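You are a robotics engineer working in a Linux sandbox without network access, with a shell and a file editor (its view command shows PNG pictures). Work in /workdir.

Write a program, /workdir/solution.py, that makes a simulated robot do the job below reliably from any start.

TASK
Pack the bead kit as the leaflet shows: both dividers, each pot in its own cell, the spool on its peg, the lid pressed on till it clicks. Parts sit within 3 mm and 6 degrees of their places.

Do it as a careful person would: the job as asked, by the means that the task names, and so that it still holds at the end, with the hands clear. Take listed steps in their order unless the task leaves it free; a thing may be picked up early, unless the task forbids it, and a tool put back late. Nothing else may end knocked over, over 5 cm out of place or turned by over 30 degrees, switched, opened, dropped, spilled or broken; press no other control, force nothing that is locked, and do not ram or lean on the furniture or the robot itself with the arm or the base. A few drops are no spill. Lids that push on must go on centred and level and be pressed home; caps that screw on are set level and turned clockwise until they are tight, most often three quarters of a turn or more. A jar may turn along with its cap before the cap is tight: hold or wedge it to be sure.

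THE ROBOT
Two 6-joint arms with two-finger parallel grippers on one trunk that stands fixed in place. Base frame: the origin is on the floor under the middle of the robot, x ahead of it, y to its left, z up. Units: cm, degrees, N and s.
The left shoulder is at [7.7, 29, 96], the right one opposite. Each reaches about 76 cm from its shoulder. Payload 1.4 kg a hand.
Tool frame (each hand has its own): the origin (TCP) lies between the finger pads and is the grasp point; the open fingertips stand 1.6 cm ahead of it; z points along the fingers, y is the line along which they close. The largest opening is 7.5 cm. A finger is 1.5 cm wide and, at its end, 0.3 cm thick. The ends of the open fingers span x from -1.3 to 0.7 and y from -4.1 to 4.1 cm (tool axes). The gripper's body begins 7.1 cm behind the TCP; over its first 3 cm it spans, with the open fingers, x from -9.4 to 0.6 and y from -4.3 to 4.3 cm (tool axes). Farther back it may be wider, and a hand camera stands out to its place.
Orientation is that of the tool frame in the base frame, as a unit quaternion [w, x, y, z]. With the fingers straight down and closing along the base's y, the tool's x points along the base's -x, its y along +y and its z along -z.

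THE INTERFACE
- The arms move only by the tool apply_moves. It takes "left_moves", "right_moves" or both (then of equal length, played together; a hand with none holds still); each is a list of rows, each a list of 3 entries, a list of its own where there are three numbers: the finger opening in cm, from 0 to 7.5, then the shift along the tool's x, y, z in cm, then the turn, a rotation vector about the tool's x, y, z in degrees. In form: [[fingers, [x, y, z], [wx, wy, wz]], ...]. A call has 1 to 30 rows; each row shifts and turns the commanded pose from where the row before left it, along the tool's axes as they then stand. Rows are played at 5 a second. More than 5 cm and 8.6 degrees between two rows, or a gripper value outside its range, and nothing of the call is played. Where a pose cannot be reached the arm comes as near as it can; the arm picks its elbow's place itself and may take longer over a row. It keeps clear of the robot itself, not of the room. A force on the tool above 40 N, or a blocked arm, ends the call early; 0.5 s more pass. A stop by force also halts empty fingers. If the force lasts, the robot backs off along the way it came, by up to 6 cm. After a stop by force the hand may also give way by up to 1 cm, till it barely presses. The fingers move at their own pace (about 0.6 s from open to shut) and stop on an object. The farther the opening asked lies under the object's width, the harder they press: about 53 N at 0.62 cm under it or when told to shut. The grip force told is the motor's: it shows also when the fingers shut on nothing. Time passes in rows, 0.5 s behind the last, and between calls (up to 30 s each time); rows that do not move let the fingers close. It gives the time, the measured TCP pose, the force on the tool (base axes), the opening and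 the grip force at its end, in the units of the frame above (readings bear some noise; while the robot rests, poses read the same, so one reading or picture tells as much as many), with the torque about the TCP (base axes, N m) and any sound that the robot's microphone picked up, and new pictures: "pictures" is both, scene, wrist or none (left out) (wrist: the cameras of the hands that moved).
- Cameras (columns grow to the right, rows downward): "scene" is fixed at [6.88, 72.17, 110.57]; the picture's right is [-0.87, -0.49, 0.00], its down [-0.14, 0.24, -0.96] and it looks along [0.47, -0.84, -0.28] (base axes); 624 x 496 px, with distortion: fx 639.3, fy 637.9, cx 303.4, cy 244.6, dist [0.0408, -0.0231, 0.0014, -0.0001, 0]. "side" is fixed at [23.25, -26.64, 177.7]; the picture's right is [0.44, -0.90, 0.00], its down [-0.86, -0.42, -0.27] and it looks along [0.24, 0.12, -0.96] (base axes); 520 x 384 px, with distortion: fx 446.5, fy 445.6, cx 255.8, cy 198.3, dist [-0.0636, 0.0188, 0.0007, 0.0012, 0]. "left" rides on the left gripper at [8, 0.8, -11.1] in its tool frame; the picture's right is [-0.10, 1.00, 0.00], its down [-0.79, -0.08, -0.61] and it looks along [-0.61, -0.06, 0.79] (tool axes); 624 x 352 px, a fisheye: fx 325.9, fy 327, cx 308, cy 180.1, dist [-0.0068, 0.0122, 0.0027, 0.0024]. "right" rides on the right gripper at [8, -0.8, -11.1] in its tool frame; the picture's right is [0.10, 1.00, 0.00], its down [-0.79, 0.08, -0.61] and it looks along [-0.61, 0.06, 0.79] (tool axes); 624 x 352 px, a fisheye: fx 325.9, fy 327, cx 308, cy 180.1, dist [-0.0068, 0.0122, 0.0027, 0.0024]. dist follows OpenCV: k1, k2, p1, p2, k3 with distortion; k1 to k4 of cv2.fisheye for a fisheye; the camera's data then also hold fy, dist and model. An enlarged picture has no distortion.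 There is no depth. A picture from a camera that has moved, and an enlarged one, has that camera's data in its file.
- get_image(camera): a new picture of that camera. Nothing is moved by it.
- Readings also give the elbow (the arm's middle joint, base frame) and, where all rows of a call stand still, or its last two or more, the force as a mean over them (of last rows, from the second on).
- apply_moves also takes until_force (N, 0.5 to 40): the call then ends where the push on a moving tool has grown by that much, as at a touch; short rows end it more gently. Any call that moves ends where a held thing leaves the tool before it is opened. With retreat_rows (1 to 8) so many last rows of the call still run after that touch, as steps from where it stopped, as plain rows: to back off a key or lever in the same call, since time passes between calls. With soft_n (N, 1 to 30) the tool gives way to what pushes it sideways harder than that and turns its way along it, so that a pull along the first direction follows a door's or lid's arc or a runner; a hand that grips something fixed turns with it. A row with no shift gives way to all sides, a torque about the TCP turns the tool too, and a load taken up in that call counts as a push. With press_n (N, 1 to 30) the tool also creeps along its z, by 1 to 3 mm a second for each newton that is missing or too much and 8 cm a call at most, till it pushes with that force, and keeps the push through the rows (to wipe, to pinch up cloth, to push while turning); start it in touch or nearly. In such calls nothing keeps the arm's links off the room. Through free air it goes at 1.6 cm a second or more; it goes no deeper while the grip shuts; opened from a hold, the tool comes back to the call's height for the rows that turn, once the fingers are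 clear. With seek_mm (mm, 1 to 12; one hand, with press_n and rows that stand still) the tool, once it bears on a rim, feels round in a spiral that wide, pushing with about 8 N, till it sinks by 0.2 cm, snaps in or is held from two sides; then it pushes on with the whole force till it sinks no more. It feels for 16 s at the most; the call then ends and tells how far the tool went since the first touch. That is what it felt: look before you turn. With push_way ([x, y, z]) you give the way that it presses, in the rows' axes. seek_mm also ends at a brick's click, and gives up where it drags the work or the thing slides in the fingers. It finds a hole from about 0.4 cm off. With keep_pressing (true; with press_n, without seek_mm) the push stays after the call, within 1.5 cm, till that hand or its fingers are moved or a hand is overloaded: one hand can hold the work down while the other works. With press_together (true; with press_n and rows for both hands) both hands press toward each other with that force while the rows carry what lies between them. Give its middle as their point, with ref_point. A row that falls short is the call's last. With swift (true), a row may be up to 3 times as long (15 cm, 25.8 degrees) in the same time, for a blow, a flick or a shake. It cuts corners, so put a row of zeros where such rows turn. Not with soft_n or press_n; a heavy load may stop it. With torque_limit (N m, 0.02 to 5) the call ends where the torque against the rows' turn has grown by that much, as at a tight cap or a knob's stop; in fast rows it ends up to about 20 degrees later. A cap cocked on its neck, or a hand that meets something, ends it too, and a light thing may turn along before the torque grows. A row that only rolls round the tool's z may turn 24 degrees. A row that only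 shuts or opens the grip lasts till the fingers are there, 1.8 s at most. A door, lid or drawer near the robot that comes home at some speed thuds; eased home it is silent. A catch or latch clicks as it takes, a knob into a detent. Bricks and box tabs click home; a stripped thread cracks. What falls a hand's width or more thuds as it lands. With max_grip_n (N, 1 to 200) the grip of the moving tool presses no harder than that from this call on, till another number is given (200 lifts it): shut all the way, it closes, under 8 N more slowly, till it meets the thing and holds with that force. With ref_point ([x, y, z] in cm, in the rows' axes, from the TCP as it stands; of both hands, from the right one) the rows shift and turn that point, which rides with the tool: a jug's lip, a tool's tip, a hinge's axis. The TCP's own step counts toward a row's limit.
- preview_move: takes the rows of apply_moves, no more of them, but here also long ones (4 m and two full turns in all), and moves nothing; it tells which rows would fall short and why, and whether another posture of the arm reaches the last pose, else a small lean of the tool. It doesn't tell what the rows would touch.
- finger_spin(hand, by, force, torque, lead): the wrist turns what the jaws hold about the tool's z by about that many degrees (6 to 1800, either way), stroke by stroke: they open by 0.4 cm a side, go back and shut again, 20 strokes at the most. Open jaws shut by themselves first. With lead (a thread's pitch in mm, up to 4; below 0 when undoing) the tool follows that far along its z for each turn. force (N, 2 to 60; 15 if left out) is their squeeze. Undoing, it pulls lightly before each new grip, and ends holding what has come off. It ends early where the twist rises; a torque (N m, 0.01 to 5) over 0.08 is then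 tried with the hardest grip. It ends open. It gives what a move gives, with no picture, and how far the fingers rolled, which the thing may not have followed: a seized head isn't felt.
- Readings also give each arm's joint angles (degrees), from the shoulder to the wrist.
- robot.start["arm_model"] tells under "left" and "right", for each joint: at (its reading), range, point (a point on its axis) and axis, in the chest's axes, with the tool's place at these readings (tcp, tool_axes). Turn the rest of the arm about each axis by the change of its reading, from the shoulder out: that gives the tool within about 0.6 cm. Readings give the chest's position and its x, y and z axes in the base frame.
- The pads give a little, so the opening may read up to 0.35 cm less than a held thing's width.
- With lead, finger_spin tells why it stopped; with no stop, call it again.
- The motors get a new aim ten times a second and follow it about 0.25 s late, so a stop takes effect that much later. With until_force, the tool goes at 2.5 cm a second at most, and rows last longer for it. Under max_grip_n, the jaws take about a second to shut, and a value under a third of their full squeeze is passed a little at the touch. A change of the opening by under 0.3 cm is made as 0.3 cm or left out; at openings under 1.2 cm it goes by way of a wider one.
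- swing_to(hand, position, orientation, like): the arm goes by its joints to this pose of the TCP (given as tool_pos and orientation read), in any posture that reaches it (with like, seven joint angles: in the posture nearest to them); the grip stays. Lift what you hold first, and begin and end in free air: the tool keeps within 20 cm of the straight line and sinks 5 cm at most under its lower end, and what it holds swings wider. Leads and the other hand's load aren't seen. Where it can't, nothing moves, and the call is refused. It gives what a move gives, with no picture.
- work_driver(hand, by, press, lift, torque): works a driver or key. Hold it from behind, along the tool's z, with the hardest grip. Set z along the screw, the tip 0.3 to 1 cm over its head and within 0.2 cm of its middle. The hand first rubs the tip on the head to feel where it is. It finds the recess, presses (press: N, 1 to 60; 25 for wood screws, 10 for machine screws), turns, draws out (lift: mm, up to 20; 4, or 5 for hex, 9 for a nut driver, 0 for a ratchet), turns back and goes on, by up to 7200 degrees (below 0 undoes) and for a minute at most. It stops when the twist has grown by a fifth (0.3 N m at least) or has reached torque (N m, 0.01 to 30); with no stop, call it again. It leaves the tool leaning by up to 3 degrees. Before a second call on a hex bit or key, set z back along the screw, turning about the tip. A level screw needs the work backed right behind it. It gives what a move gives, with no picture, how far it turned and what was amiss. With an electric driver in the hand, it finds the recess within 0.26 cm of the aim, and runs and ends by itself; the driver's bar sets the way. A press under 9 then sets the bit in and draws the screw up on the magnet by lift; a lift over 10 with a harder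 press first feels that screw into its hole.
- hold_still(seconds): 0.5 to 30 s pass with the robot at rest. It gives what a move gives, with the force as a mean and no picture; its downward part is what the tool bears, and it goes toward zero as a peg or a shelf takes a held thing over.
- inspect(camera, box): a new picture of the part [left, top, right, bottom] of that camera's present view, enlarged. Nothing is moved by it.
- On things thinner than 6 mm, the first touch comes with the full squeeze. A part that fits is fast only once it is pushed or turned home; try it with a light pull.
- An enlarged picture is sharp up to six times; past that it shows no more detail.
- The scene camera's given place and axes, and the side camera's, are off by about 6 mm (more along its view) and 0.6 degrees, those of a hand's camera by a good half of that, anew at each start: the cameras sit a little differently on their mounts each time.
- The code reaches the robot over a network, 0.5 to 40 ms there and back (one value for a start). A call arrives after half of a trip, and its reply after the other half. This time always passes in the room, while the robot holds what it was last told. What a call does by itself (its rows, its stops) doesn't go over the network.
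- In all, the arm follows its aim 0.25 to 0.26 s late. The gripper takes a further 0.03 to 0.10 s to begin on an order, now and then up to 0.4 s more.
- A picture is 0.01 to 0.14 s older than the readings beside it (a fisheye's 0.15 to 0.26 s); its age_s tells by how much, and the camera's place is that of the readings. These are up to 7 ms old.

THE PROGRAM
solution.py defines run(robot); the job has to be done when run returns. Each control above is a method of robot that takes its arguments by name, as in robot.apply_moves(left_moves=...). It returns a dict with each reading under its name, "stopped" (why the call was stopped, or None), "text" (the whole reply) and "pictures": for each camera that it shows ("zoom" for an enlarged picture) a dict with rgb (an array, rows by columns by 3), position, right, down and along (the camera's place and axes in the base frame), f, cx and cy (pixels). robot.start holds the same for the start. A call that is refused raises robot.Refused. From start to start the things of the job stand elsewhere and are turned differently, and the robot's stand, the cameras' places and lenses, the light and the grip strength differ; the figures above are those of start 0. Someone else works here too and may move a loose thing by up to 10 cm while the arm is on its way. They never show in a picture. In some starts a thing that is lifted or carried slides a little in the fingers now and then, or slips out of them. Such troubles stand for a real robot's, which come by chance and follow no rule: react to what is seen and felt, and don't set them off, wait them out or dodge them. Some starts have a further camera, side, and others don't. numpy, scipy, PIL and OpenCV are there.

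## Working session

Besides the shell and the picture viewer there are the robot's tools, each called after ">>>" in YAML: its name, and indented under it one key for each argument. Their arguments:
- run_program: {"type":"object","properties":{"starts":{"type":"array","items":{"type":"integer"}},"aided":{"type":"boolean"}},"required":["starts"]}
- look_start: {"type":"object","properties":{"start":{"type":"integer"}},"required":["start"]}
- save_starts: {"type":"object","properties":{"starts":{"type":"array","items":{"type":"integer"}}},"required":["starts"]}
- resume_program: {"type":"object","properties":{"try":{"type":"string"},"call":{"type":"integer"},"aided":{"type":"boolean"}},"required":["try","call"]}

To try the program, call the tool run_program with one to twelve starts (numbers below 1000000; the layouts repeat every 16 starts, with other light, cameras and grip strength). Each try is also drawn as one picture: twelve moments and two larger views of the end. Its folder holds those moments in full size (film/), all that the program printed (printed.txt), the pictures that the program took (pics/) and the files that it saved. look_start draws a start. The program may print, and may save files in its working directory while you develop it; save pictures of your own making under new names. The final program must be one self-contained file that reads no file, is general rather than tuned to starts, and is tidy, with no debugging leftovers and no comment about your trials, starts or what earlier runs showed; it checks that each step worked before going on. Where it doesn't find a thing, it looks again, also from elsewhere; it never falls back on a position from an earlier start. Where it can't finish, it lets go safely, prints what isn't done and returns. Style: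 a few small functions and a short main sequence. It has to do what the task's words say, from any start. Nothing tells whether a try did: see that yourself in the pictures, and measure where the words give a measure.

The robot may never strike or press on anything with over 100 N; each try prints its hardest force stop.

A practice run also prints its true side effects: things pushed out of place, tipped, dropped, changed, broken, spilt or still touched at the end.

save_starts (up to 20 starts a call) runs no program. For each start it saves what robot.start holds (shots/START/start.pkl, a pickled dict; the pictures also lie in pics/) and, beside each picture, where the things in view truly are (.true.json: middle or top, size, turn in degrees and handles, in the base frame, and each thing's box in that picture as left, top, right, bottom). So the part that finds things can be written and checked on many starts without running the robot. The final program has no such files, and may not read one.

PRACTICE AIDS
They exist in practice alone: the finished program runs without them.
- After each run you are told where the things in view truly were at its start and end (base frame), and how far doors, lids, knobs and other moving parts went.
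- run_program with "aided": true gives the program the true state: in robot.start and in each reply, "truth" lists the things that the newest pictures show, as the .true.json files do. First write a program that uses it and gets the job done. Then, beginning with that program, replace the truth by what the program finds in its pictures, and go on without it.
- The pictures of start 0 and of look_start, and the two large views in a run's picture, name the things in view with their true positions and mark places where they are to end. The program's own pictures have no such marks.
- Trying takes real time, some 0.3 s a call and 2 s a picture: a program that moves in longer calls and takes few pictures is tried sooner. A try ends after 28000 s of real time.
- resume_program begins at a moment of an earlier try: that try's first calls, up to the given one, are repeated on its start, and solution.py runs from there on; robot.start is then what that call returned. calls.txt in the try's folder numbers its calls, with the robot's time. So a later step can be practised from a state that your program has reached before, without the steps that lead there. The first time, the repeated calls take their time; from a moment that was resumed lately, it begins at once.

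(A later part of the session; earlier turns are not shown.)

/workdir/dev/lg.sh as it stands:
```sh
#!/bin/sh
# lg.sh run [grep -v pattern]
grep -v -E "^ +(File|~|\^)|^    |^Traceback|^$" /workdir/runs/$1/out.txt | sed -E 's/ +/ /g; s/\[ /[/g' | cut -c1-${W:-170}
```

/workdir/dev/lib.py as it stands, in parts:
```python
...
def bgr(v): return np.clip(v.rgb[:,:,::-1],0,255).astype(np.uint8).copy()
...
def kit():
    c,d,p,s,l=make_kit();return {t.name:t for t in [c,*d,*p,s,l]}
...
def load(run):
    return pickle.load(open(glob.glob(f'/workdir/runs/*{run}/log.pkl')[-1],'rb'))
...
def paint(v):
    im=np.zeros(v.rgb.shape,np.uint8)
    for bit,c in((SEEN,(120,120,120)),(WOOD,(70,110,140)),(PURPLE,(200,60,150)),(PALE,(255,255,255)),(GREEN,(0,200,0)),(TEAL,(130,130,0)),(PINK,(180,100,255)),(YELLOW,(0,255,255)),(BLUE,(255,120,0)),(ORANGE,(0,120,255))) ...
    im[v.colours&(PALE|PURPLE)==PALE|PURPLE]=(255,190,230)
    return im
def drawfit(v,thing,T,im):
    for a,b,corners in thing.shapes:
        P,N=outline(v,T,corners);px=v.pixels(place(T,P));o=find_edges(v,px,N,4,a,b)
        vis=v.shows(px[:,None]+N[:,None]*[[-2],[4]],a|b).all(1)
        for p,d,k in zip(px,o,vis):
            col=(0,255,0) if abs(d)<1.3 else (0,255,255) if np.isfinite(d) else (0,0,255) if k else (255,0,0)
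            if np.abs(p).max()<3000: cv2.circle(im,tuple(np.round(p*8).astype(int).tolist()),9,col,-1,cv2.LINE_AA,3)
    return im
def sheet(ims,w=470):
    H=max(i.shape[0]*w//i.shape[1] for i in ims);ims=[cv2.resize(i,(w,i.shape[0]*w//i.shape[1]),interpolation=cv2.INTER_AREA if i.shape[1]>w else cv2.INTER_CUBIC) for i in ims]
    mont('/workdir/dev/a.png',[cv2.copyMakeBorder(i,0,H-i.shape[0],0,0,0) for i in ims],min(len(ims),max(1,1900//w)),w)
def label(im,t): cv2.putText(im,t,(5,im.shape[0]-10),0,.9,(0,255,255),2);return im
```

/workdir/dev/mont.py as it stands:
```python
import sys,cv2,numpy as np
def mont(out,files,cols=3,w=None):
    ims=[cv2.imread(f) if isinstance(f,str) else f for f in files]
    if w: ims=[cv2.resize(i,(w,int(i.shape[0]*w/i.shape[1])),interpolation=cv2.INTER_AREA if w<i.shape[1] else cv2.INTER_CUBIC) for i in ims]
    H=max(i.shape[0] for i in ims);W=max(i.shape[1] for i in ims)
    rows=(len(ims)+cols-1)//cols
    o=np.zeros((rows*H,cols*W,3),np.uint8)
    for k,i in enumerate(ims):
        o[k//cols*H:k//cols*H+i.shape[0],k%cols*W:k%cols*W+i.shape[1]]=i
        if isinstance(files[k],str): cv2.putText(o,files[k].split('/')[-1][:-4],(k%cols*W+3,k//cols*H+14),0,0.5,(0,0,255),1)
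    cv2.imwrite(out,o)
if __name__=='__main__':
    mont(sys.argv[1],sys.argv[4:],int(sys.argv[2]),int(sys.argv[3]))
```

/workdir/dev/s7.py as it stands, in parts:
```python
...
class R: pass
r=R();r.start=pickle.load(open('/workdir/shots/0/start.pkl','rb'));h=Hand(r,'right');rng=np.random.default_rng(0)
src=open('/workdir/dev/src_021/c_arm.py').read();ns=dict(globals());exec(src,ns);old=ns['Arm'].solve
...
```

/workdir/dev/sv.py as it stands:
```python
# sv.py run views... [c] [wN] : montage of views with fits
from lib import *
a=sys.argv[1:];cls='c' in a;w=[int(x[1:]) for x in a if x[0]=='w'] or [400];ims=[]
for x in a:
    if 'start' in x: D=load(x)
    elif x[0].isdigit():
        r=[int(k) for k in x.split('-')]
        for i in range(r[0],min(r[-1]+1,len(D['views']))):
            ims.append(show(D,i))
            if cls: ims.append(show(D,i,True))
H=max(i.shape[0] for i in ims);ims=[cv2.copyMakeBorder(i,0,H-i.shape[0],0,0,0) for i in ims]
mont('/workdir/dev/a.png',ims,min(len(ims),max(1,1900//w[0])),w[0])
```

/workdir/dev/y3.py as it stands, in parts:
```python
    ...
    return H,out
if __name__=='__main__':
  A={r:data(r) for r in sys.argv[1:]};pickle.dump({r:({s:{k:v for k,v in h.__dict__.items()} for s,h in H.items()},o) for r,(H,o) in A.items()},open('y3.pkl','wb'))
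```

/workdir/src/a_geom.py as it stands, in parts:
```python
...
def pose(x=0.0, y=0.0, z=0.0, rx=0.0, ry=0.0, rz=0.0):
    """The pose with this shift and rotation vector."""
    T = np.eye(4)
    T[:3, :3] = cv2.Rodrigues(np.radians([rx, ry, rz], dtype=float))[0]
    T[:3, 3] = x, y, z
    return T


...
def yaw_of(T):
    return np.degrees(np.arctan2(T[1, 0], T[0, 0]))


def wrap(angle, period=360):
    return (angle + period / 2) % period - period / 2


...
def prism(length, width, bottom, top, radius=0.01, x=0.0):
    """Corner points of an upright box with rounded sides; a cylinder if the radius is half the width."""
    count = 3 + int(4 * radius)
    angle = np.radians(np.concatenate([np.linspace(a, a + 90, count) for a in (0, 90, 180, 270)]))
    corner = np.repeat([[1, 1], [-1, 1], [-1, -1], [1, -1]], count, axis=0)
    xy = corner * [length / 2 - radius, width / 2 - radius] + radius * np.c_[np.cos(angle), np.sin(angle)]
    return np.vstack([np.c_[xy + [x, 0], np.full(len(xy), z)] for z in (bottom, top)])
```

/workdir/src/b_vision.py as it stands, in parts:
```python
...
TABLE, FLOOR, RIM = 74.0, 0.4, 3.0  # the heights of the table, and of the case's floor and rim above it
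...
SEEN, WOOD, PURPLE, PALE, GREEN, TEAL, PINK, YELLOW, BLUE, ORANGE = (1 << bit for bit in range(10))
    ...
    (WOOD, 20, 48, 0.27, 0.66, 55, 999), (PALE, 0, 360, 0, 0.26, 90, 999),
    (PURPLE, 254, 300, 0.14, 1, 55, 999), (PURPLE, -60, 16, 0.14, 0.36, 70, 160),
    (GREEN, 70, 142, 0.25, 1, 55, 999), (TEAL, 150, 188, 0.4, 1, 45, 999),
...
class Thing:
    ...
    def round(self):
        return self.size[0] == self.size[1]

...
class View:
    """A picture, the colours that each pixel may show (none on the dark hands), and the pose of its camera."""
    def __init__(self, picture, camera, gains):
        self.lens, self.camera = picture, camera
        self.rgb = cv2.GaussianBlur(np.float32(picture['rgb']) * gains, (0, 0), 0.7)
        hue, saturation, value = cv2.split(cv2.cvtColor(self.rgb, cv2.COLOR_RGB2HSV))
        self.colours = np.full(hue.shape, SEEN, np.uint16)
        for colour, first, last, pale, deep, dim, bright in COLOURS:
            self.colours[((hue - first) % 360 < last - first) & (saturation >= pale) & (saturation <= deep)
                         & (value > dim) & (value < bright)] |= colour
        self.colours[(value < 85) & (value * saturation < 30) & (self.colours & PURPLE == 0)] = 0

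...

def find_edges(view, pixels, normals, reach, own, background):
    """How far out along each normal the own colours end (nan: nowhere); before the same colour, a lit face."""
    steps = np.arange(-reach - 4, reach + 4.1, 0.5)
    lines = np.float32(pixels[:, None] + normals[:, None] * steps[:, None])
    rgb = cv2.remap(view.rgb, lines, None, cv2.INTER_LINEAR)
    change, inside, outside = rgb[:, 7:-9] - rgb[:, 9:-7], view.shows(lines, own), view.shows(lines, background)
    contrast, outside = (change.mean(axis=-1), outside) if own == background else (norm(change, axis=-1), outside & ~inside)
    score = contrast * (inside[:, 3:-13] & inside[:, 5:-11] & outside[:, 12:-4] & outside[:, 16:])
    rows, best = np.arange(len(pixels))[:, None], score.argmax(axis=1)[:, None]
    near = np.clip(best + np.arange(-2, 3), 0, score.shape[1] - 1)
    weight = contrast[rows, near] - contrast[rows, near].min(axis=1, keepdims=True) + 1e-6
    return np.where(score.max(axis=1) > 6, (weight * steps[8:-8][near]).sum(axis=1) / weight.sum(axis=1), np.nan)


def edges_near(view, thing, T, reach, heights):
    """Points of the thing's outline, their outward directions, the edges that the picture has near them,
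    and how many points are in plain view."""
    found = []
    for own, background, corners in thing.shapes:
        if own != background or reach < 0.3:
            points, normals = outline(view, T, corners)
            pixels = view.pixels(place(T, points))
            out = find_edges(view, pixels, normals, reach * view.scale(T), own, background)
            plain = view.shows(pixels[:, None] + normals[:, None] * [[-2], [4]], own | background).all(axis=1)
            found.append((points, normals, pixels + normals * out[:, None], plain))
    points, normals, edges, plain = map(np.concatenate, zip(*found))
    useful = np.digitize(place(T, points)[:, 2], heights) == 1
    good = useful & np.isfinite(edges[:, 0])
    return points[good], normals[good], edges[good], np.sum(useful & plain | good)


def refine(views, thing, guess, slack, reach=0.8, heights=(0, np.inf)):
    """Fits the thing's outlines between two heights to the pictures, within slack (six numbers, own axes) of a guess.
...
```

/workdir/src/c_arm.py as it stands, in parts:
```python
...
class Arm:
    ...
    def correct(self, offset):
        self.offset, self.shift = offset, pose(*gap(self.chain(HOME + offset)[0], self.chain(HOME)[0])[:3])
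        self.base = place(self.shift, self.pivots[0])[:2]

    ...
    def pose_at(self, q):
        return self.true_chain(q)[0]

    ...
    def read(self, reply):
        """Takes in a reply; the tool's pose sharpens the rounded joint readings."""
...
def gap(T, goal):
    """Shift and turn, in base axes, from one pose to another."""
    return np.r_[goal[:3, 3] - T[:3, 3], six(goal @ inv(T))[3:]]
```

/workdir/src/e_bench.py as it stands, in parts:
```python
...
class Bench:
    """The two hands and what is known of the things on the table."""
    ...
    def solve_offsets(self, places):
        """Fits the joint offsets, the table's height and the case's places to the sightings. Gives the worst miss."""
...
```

```bash
cd /workdir/dev; cat > s9.py <<'E'
import lib
from lib import *
C=pickle.load(open('CAL.pkl','rb'));K=kit();case=K['case']
def mk(c):
    d=c['d'];p=dict(d['pic']);p['rgb']=cv2.imdecode(p['rgb'],1);return View(p,d['camera'],d['gains'])
R=[]
for k,c in enumerate(C):
    if c['run']=='022_start42' and c['f']['view']<30: continue
    v=mk(c);f=c['f'];T,su=refine([v],case,f['guess'],*f['args'])
    R.append((k,f['support'],su,gap(f['T'],T),T))
S=np.array([r[1:3] for r in R]);print('mean',S.mean(0),'<.7',(S<.7).sum(0),'<.8',(S<.8).sum(0),'<.9',(S<.9).sum(0))
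R.sort(key=lambda r:r[2]);ims=[];seen=set()
for k,a,b,g,T in R:
    key=(C[k]['run'],k%8)
    if key in seen: continue
    seen.add(key);print(k,C[k]['run'],C[k]['f']['view'],'%.2f %.2f'%(a,b),g);v=mk(C[k])
    ims+=[label(drawfit(v,case,T,bgr(v)),'%d %.2f'%(k,b)),paint(v)]
    if len(seen)==8: break
sheet(ims)
E
cd ..; python3 - <<'E'
import sys
sys.path.insert(0,'dev'); from ed import sub
sub('b_vision.py',("(PURPLE, -60, 16, 0.14, 0.36, 70, 160),","(PURPLE, -60, 16, 0.14, 0.36, 70, 160), (PURPLE, -106, 12, 0.26, 0.45, 40, 80),"),
("(value * saturation < 30) & (self.colours & PURPLE == 0)","(saturation < np.maximum(0.35, 20 / (value + 1))) & (self.colours & PURPLE == 0)"))
E
cd dev; time python3 s9.py
```

```text
mean [ 0.90  0.91] <.7 [ 11   7] <.8 [ 39  36] <.9 [ 111  100]
295 022_start47 48 0.45 0.46 [-0.00  0.00  0.03 -0.49  0.25  0.02]
292 022_start47 42 0.55 0.55 [ 0.00  0.00  0.00 -0.00  0.00 -0.00]
141 021_start31 21 0.60 0.57 [-0.00  0.01 -0.00 -0.01  0.01 -0.01]
293 022_start47 44 0.65 0.65 [ 0.00  0.00  0.00  0.00 -0.00  0.00]
137 021_start31 13 0.72 0.72 [ 0.00  0.00 -0.00 -0.02  0.01 -0.01]
321 022_start54 38 0.73 0.73 [ 0.00  0.00  0.00  0.00 -0.00 -0.00]
116 021_start26 43 0.73 0.73 [ 0.00  0.00  0.00  0.00 -0.00  0.00]
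69 019_start39 38 0.73 0.73 [ 0.00  0.00  0.00  0.00  0.00  0.00]
real	0m31.258s
user	0m30.413s
sys	0m1.159s
```

View /workdir/dev/a.png

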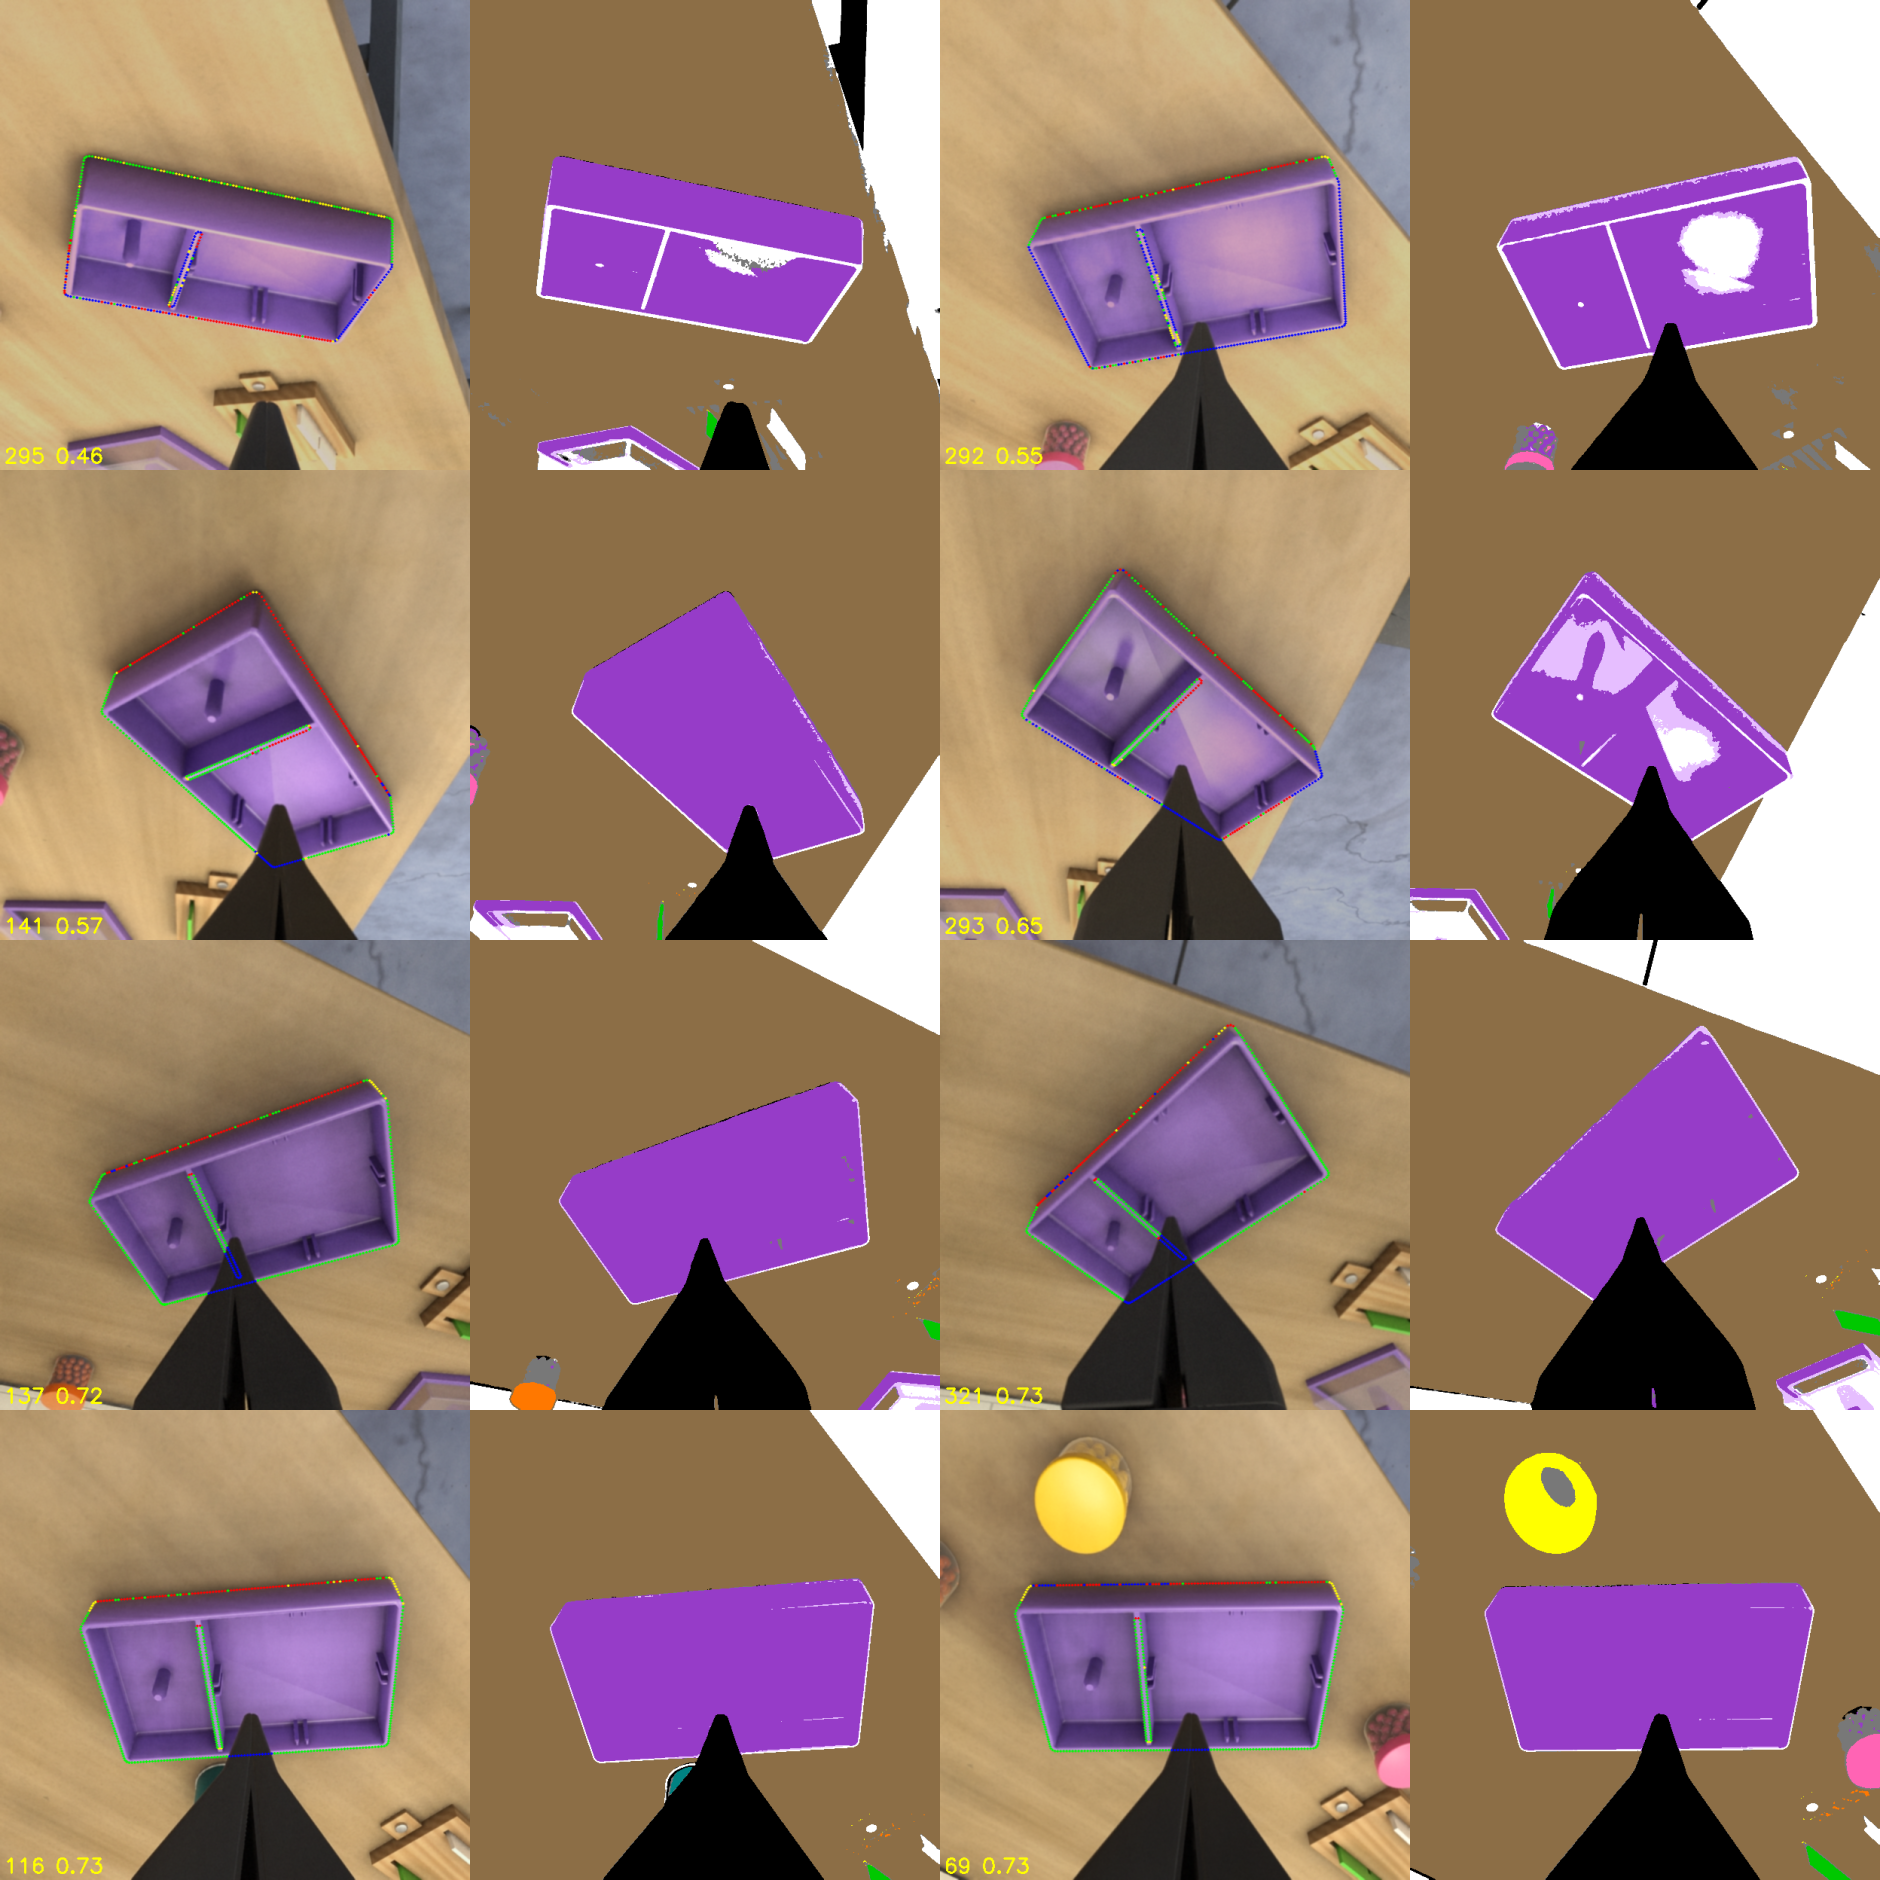

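```bash
cd /workdir/dev; cat > s10.py <<'E'
from lib import *
C=[]
for r in sorted(glob.glob('/workdir/runs/02[12]_start*/log.pkl')):
    D=pickle.load(open(r,'rb'));F=[f for f in D['fits'] if f['name']=='case' and f['args'][0][2]==3][:48];S=[]
    for a,b in zip(F[::2],F[1::2]):
        d=D['views'][a['view']];t=d['truth']['case'];side=D['calls'][d['call']-1][1]['camera']
        f=min((a,b),key=lambda f:abs(wrap(yaw_of(f['guess'])-t['yaw'])))
        p=[p for p in D['plays'] if p['side']==side and p['call']<=d['call']][-1]
        S.append(dict(f=f,d=d,side=side,q=p['q'],offset=p['offset'],t=t))
    for k in range(0,len(S)-7,8):
        s=S[k:k+8]
        if len({tuple(x['t']['centre']) for x in s})==1 and all(abs(wrap(yaw_of(x['f']['guess'])-x['t']['yaw']))<20 for x in s) and not(k and '37' in r): C.append((r.split('/')[-2],s))
pickle.dump(C,open('CAL.pkl','wb'));print(len(C))
E
python3 s10.py; cat > s11.py <<'E'
import lib
from lib import *
lib.note=lambda *a:0
C=pickle.load(open('CAL.pkl','rb'));K=kit();case=K['case'];base=list(case.shapes)
class R: pass
r=R();r.start=pickle.load(open('/workdir/shots/0/start.pkl','rb'))
def mk(c):
    d=c['d'];p=dict(d['pic']);p['rgb']=cv2.imdecode(p['rgb'],1);return View(p,d['camera'],d['gains'])
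PP=PURPLE|PALE
def rim(i,z=None): return (PP,PP,prism(16.6-2*i,9.4-2*i,z or 3-i,z or 3-i,0.3-i))
body=lambda lo,i=0.1:(PP,WOOD,np.vstack([prism(16.6, 9.4, lo, 2.9, 0.3), prism(16.6-2*i, 9.4-2*i, 0, RIM, 0.2)]))
part=(PP,PP,base[1][2])
src=open('/workdir/src/b_vision.py').read()
def thr(t):
    exec(src[src.index('def find_edges'):src.index('def edges_near')].replace('> 6,','> %s,'%t),lib.__dict__)
V={'base':(base,6),'pp':([body(.1),part],6),'pp3':([body(.1),part],3),'rim':([body(.1),part,rim(.03)],6),'rim3':([body(.1),part,rim(.03)],3),'rim0':([body(.1),part,rim(0,2.95)],6),'rim.06':([body(.1),part,rim(.06)],6),'rim3hi':([body(.2,.2),part,rim(.03)],3)}
if __name__=='__main__':
  views=[[mk(c) for c in s] for _,s in C]
  for name in sys.argv[1:]:
    case.shapes,t=V[name];thr(t);o=[];SU=[];TL=[]
    for (run,s),vs in zip(C,views):
        B=Bench(r);H={h.side:h for h in B.hands};L=[]
        for c,v in zip(s,vs):
            T,su=refine([v],case,c['f']['guess'],*c['f']['args']);h=H[c['side']];h.correct(c['offset']);SU.append(su)
            L.append((h,c['q'],inv(h.pose_at(c['q']))@T))
        for h in B.hands: h.correct(np.zeros(6))
        B.solve_offsets([L]);w=B.solve_offsets([L])
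        G=np.array([gap(h.pose_at(q)@T,B.case.pose) for h,q,T in L]);o.append((w,*np.sqrt((G**2).mean(0)),B.table-74,*(B.case.pose[:2,3]-c['t']['centre'][:2])))
    o=np.array(o);print(name,'sup %.2f low %d'%(np.mean(SU),np.sum(np.array(SU)<.7)),'worst',np.sort(o[:,0])[-5:],'rms',np.sqrt((o[:,1:7]**2).mean(0)).round(3).tolist(),'table,xy',o[:,7:].mean(0),o[:,7:].std(0),flush=True)
E
(python3 s11.py base pp pp3 rim > o1.txt & python3 s11.py rim3 rim0 rim.06 rim3hi > o2.txt; wait); cat o1.txt o2.txt
```

```text
32
base sup 0.90 low 8 worst [ 4.89  4.94  5.04  5.21  8.49] rms [0.078, 0.13, 0.129, 0.364, 0.361, 0.205] table,xy [-0.18  0.30  0.03] [ 0.08  0.14  0.08]
pp sup 0.90 low 3 worst [ 3.77  4.00  4.07  4.86  5.15] rms [0.08, 0.134, 0.134, 0.327, 0.359, 0.176] table,xy [-0.19  0.29  0.02] [ 0.08  0.14  0.08]
pp3 sup 0.93 low 0 worst [ 3.82  3.94  3.98  4.98  5.14] rms [0.08, 0.134, 0.134, 0.32, 0.358, 0.169] table,xy [-0.19  0.29  0.03] [ 0.08  0.14  0.08]
rim sup 0.91 low 1 worst [ 3.78  4.03  4.03  4.62  4.95] rms [0.086, 0.121, 0.124, 0.288, 0.313, 0.167] table,xy [-0.23  0.28  0.03] [ 0.08  0.12  0.08]bash:  8356 Killed                     python3 s11.py rim3 rim0 rim.06 rim3hi > o2.txt
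```

```bash
cd /workdir/dev; free -g | head -2; time python3 s11.py rim3 rim0 rim.06 rim3hi
```

```text
               total        used        free      shared  buff/cache   available
Mem:               3           0           3           0           0           3
rim3 sup 0.92 low 1 worst [ 3.75  3.93  4.29  4.37  4.80] rms [0.087, 0.123, 0.122, 0.297, 0.322, 0.172] table,xy [-0.25  0.29  0.03] [ 0.09  0.12  0.08]
rim0 sup 0.91 low 2 worst [ 4.07  4.14  4.89  5.24  5.66] rms [0.081, 0.137, 0.147, 0.316, 0.375, 0.161] table,xy [-0.17  0.30  0.03] [ 0.08  0.13  0.08]
rim.06 sup 0.90 low 1 worst [ 3.52  3.92  3.92  3.99  4.32] rms [0.086, 0.114, 0.113, 0.32, 0.329, 0.176] table,xy [-0.24  0.28  0.02] [ 0.08  0.14  0.08]
rim3hi sup 0.92 low 0 worst [ 2.93  3.37  3.61  3.83  4.00] rms [0.09, 0.11, 0.11, 0.275, 0.335, 0.153] table,xy [-0.12  0.21  0.04] [ 0.07  0.11  0.07]
real	1m55.214s
user	1m53.836s
sys	0m1.619s
```

```bash
cd /workdir; for r in 46 43 47; do echo == $r; W=200 dev/lg.sh 022_start$r | grep -B5 -A12 -m1 'TROUBLE' | cut -c1-170; done
```

```text
== 46
 836 c500 v155 plan lid 10 None
 836 c500 v155 plan lid 12.30 ('left', array([45.50, -16.00, 0.00]), 'pitch', 60)
 844 c503 v156 sight lid [65.79 29.70 73.82 0.16 0.03 -58.11] moved [0.59 0.10 0.08] score 0.62 support 0.54
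 857 c508 v156 gripped 1.27 [0.96 -0.84 0.86 1.63 -0.36 -0.98] q [-11.18 68.60 50.78 29.59 36.94 -53.49]
 862 c511 v156 !! stopped in row 4 (left hand): the held thing left the tool; the commanded pose is now the measured one ['stopped in row 4 (left hand): the held thing le
 862 c511 v156 TROUBLE stopped in row 4 (left hand): the held thing left the tool; the commanded pose is now the measured one
 897 c527 v162 find case [44.33 2.18 73.77 0.00 0.00 55.96] 0.37
 897 c527 v162 find lid [64.20 30.00 73.77 0.00 0.00 126.00] 0.44
 904 c529 v163 case left [0.24 -0.32 -0.02 0.14 0.26 2.72] support 0.95
 904 c530 v164 case right [-0.08 -0.19 -0.07 -0.18 0.21 2.98] support 0.62
 904 c530 v164 CHECK pink pot [0.06 -0.15 0.02 -0.02 0.01 0.00] 0.92
 904 c530 v164 CHECK yellow pot [0.16 -0.11 0.03 -0.03 0.01 0.00] 0.94
 904 c530 v164 CHECK blue pot [-0.12 0.14 0.03 0.01 0.00 -0.00] 0.84
 904 c530 v164 CHECK orange pot [-0.00 -0.08 0.03 -0.00 0.02 0.00] 0.93
 904 c530 v164 CHECK spool [-0.01 -0.07 -0.00 0.00 -0.02 0.00] 0.62
 904 c530 v164 SNAP pack lid
 904 c530 v164 plan lid 10 None
 904 c530 v164 plan lid 9.52 ('left', array([45.50, -15.00, 0.00]), 'pitch', 60)
== 43
 325 c175 v65 case to [38.74 -1.00 73.75 0.00 0.00 -138.28] cost 0.11 []
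 325 c175 v65 plan case 1.21 ('right', array([38.74, -1.00, -138.28]), 'pitch', 0)
 335 c179 v66 sight case [35.56 -5.73 73.85 0.02 0.13 128.58] moved [0.05 0.12 -0.07] score 0.68 support 0.96
 342 c182 v66 gripped 0.25 [-0.02 -0.08 -0.18 0.03 0.12 0.06] q [37.56 47.82 85.97 42.18 88.42 -2.72]
 344 c184 v66 !! stopped in row 3 (right hand): the held thing left the tool; the commanded pose is now the measured one ['stopped in row 3 (right hand): the held thing l
 344 c184 v66 TROUBLE stopped in row 3 (right hand): the held thing left the tool; the commanded pose is now the measured one
 389 c208 v72 find case [35.32 -6.07 74.00 0.00 0.00 128.56] 0.57
 389 c208 v72 find lid [55.60 18.00 73.75 0.00 0.00 66.00] 0.49
 389 c208 v72 find spool [58.70 -24.70 73.75 0.00 0.00 0.00] 0.53
 389 c208 v72 find orange pot [30.10 -27.70 73.75 0.00 0.00 0.00] 0.52
 389 c208 v72 find blue pot [59.90 -6.70 73.75 0.00 0.00 0.00] 0.52
 389 c208 v72 find yellow pot [46.50 -19.30 73.75 0.00 0.00 0.00] 0.67
 389 c208 v72 find pink pot [35.70 8.90 73.75 0.00 0.00 0.00] 0.54
 389 c208 v72 find short divider [41.45 28.25 74.35 0.00 0.00 93.00] 0.40
 398 c210 v73 case left [0.33 0.21 -0.48 0.32 0.37 1.24] support 0.97
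 398 c211 v74 case right [0.48 0.61 -0.52 0.01 0.77 1.30] support 0.86
 398 c211 v74 CHECK long divider [-0.04 0.02 -0.03 -0.00 0.07 -0.02] 0.64
 398 c211 v74 SNAP pack short divider
== 47
 854 c505 v161 plan lid 1.24 ('right', array([44.01, 1.83, 59.15]), 'pitch', 20)
 871 c511 v162 sight lid [47.29 -13.78 73.82 -0.26 0.51 30.29] moved [-0.64 0.17 0.07] score 0.76 support 0.39
 878 c514 v162 gripped 1.31 [0.21 -0.00 0.01 -0.05 0.61 0.11] q [20.36 38.38 96.38 25.35 84.46 -8.75]
 881 c516 v162 SNAP put_on 
 884 c518 v162 !! stopped in row 5 (right hand): the held thing left the tool; the commanded pose is now the measured one ['stopped in row 5 (right hand): the held thing 
 884 c518 v162 TROUBLE stopped in row 5 (right hand): the held thing left the tool; the commanded pose is now the measured one
 921 c534 v168 find case [46.51 3.51 73.78 0.00 0.00 110.15] 0.30
 921 c534 v168 find lid [46.00 -10.00 73.75 0.00 0.00 27.00] 0.39
 928 c536 v169 case left [0.51 0.18 0.97 -0.61 0.25 0.33] support 0.03
 928 c536 v169 TROUBLE the case is not where it was
 958 c551 v175 find case [46.61 3.41 73.78 0.00 0.00 110.15] 0.32
 958 c551 v175 find lid [45.80 -10.80 73.75 0.00 0.00 21.00] 0.36
 964 c553 v176 case left [1.00 -3.45 -0.02 0.61 -0.09 -7.67] support 0.06
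 964 c553 v176 TROUBLE the case is not where it was
 994 c568 v182 find case [46.71 3.51 73.78 0.00 0.00 107.15] 0.31
 994 c568 v182 find lid [45.40 -10.80 73.75 0.00 0.00 18.00] 0.36
1001 c570 v183 case left [0.40 0.17 0.89 -0.20 0.07 1.11] support 0.03
1001 c570 v183 TROUBLE the case is not where it was
```

View /workdir/runs/022_start47/film.png

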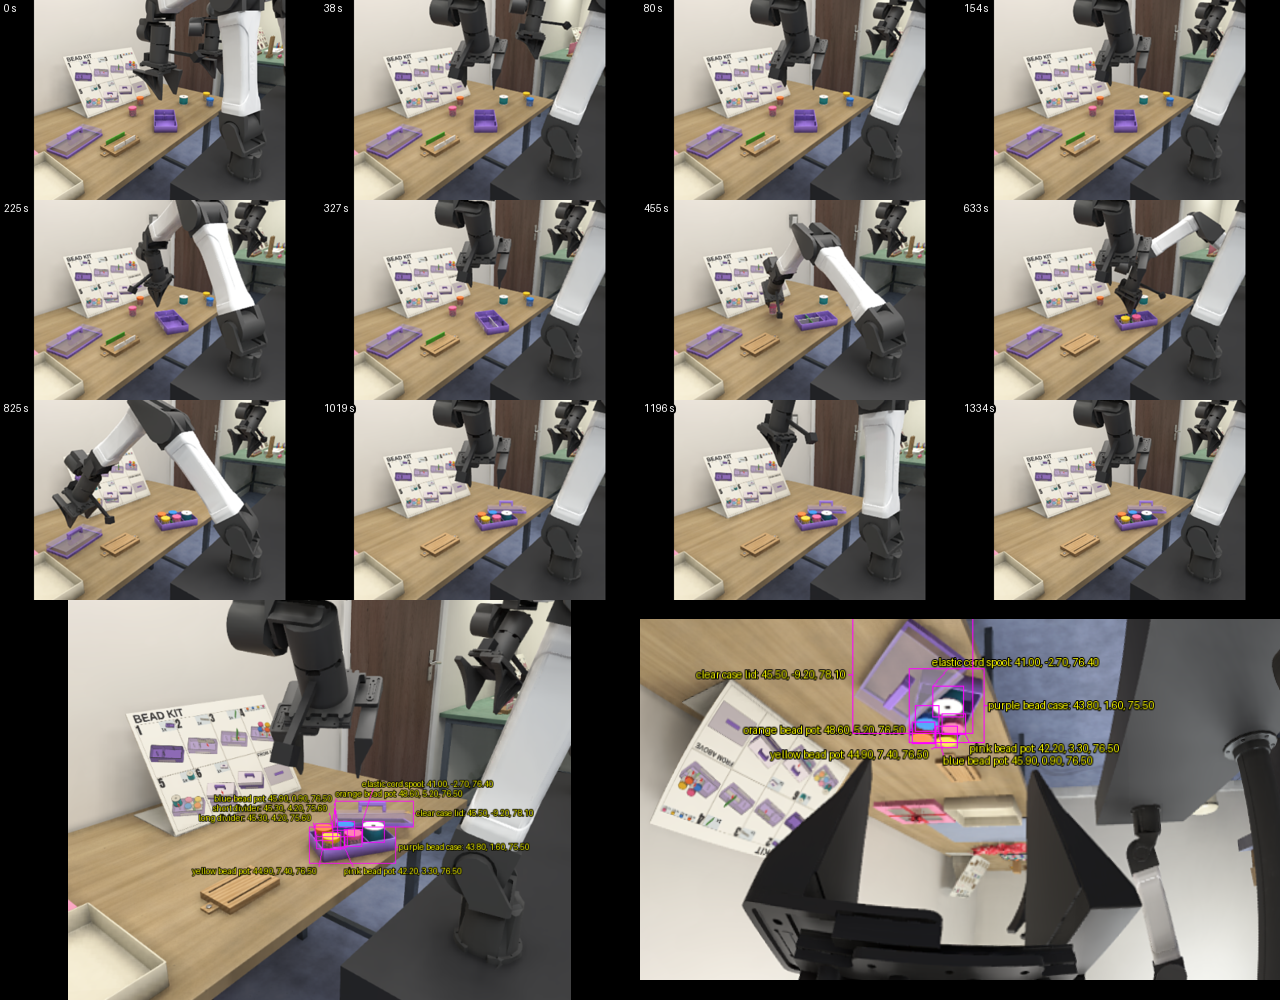

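```bash
cd /workdir/dev; cat > s12.py <<'E'
from lib import *
for run,k in (('022_start43',184),('022_start47',518),('022_start46',511),('021_start33',205)):
    D=load(run);print('==',run)
    for n,kw,r in D['calls'][k-4:k+2]:
        if n!='apply_moves': continue
        s='left' if 'left_moves' in kw else 'right';rows=kw[s+'_moves']
        print(r['time'],len(rows),'open',rows[0][0],'max %.1f %.1f'%(max(norm(x[1]) for x in rows),max(norm(x[2]) for x in rows)),r[s+'_tool_pos'],'w',r[s+'_gripper_width'],'grip',r[s+'_grip_force'],r[s+'_contact_force'],r.get('heard'),str(r['stopped'])[:50])
E
python3 s12.py; python3 sv.py 022_start47 163-170 w470
```

```text
== 022_start43
340.5 7 open 3.3 max 1.2 0.9 [38.16, -4.97, 77.02] w 3.35 grip 0.0 [0.1, 0.0, 2.1] None None
341.6 2 open 0 max 0.0 0.0 [38.11, -5.0, 76.82] w 0.25 grip 50.3 [1.6, 0.7, 2.8] None None
343.1 5 open 0 max 1.9 1.9 [38.12, -5.03, 78.12] w 0.25 grip 49.8 [-0.6, 0.4, -3.5] None None
344.3 3 open 0 max 0.8 0.5 [37.88, -5.26, 79.79] w 0.0 grip 34.8 [-0.7, -1.1, -3.1] None stopped in row 3 (right hand): the held thing left
345.2 2 open 7.5 max 0.0 0.0 [30.93, 30.18, 101.99] w 7.5 grip 0.1 [-0.1, -0.3, -0.3] None None
346.1 2 open 0 max 0.0 0.0 [37.94, -5.25, 79.71] w 0.0 grip 34.5 [0.5, -0.5, -0.2] None None
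== 022_start47
879.6 5 open 0 max 1.7 1.5 [46.89, -13.82, 81.09] w 1.29 grip 57.8 [-0.1, -0.8, -2.8] None None
881.0 4 open 0 max 0.8 0.7 [46.46, -13.99, 82.77] w 1.29 grip 57.8 [1.5, 0.3, -3.0] None None
882.3 4 open 0 max 1.8 0.5 [46.03, -14.16, 86.19] w 1.29 grip 58.2 [0.2, -0.1, -2.5] None None
884.2 10 open 0 max 2.1 3.6 [45.39, -5.93, 87.46] w 0.0 grip 44.8 [0.2, 0.1, 0.8] None stopped in row 5 (right hand): the held thing left
885.2 2 open 7.5 max 0.0 0.0 [29.38, 28.85, 102.0] w 7.33 grip 0.1 [0.6, 0.2, -0.8] None None
886.1 2 open 0 max 0.0 0.0 [45.39, -5.93, 87.45] w 0.0 grip 44.7 [-1.2, 0.2, -0.2] None None
== 022_start46
857.2 2 open 0 max 0.0 0.0 [66.08, 30.5, 80.17] w 1.27 grip 60.1 [-1.3, 1.2, 6.1] None None
858.7 5 open 0 max 4.1 4.1 [65.72, 30.57, 81.24] w 1.27 grip 59.9 [0.4, 0.1, -3.4] None None
859.9 3 open 0 max 0.6 1.0 [65.24, 30.52, 82.49] w 1.27 grip 60.0 [7.2, 1.0, -3.9] None None
861.5 4 open 0 max 1.6 0.6 [64.91, 30.56, 85.86] w 0.0 grip 43.9 [0.0, -0.3, 0.7] None stopped in row 4 (left hand): the held thing left 
862.4 2 open 0 max 0.0 0.0 [64.91, 30.55, 85.87] w 0.0 grip 43.8 [0.6, -0.4, -0.3] None None
868.3 27 open 7.5 max 1.6 1.1 [29.61, 29.35, 101.94] w 7.5 grip 0.1 [2.9, 0.2, 0.6] None None
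== 021_start33
385.2 3 open 3.3 max 0.7 0.8 [38.34, -6.41, 77.57] w 3.26 grip 0.3 [-5.5, -4.0, 2.0] None None
386.3 3 open 3.3 max 0.2 0.3 [38.32, -6.39, 77.55] w 3.26 grip 0.0 [-5.0, -2.5, 4.5] None None
387.5 2 open 0 max 0.0 0.0 [38.3, -6.42, 77.52] w 0.22 grip 59.2 [-1.9, -2.2, 3.5] None None
389.0 5 open 0 max 2.2 1.2 [38.19, -6.5, 79.11] w 0.0 grip 45.9 [-0.6, -0.2, -3.2] None stopped in row 5 (right hand): the held thing left
389.9 2 open 7.5 max 0.0 0.0 [29.23, 29.43, 101.58] w 7.48 grip 0.1 [-0.2, 0.6, 0.3] None None
390.9 2 open 0 max 0.0 0.0 [38.2, -6.49, 79.08] w 0.0 grip 46.3 [-0.3, 0.7, -0.8] None None
```

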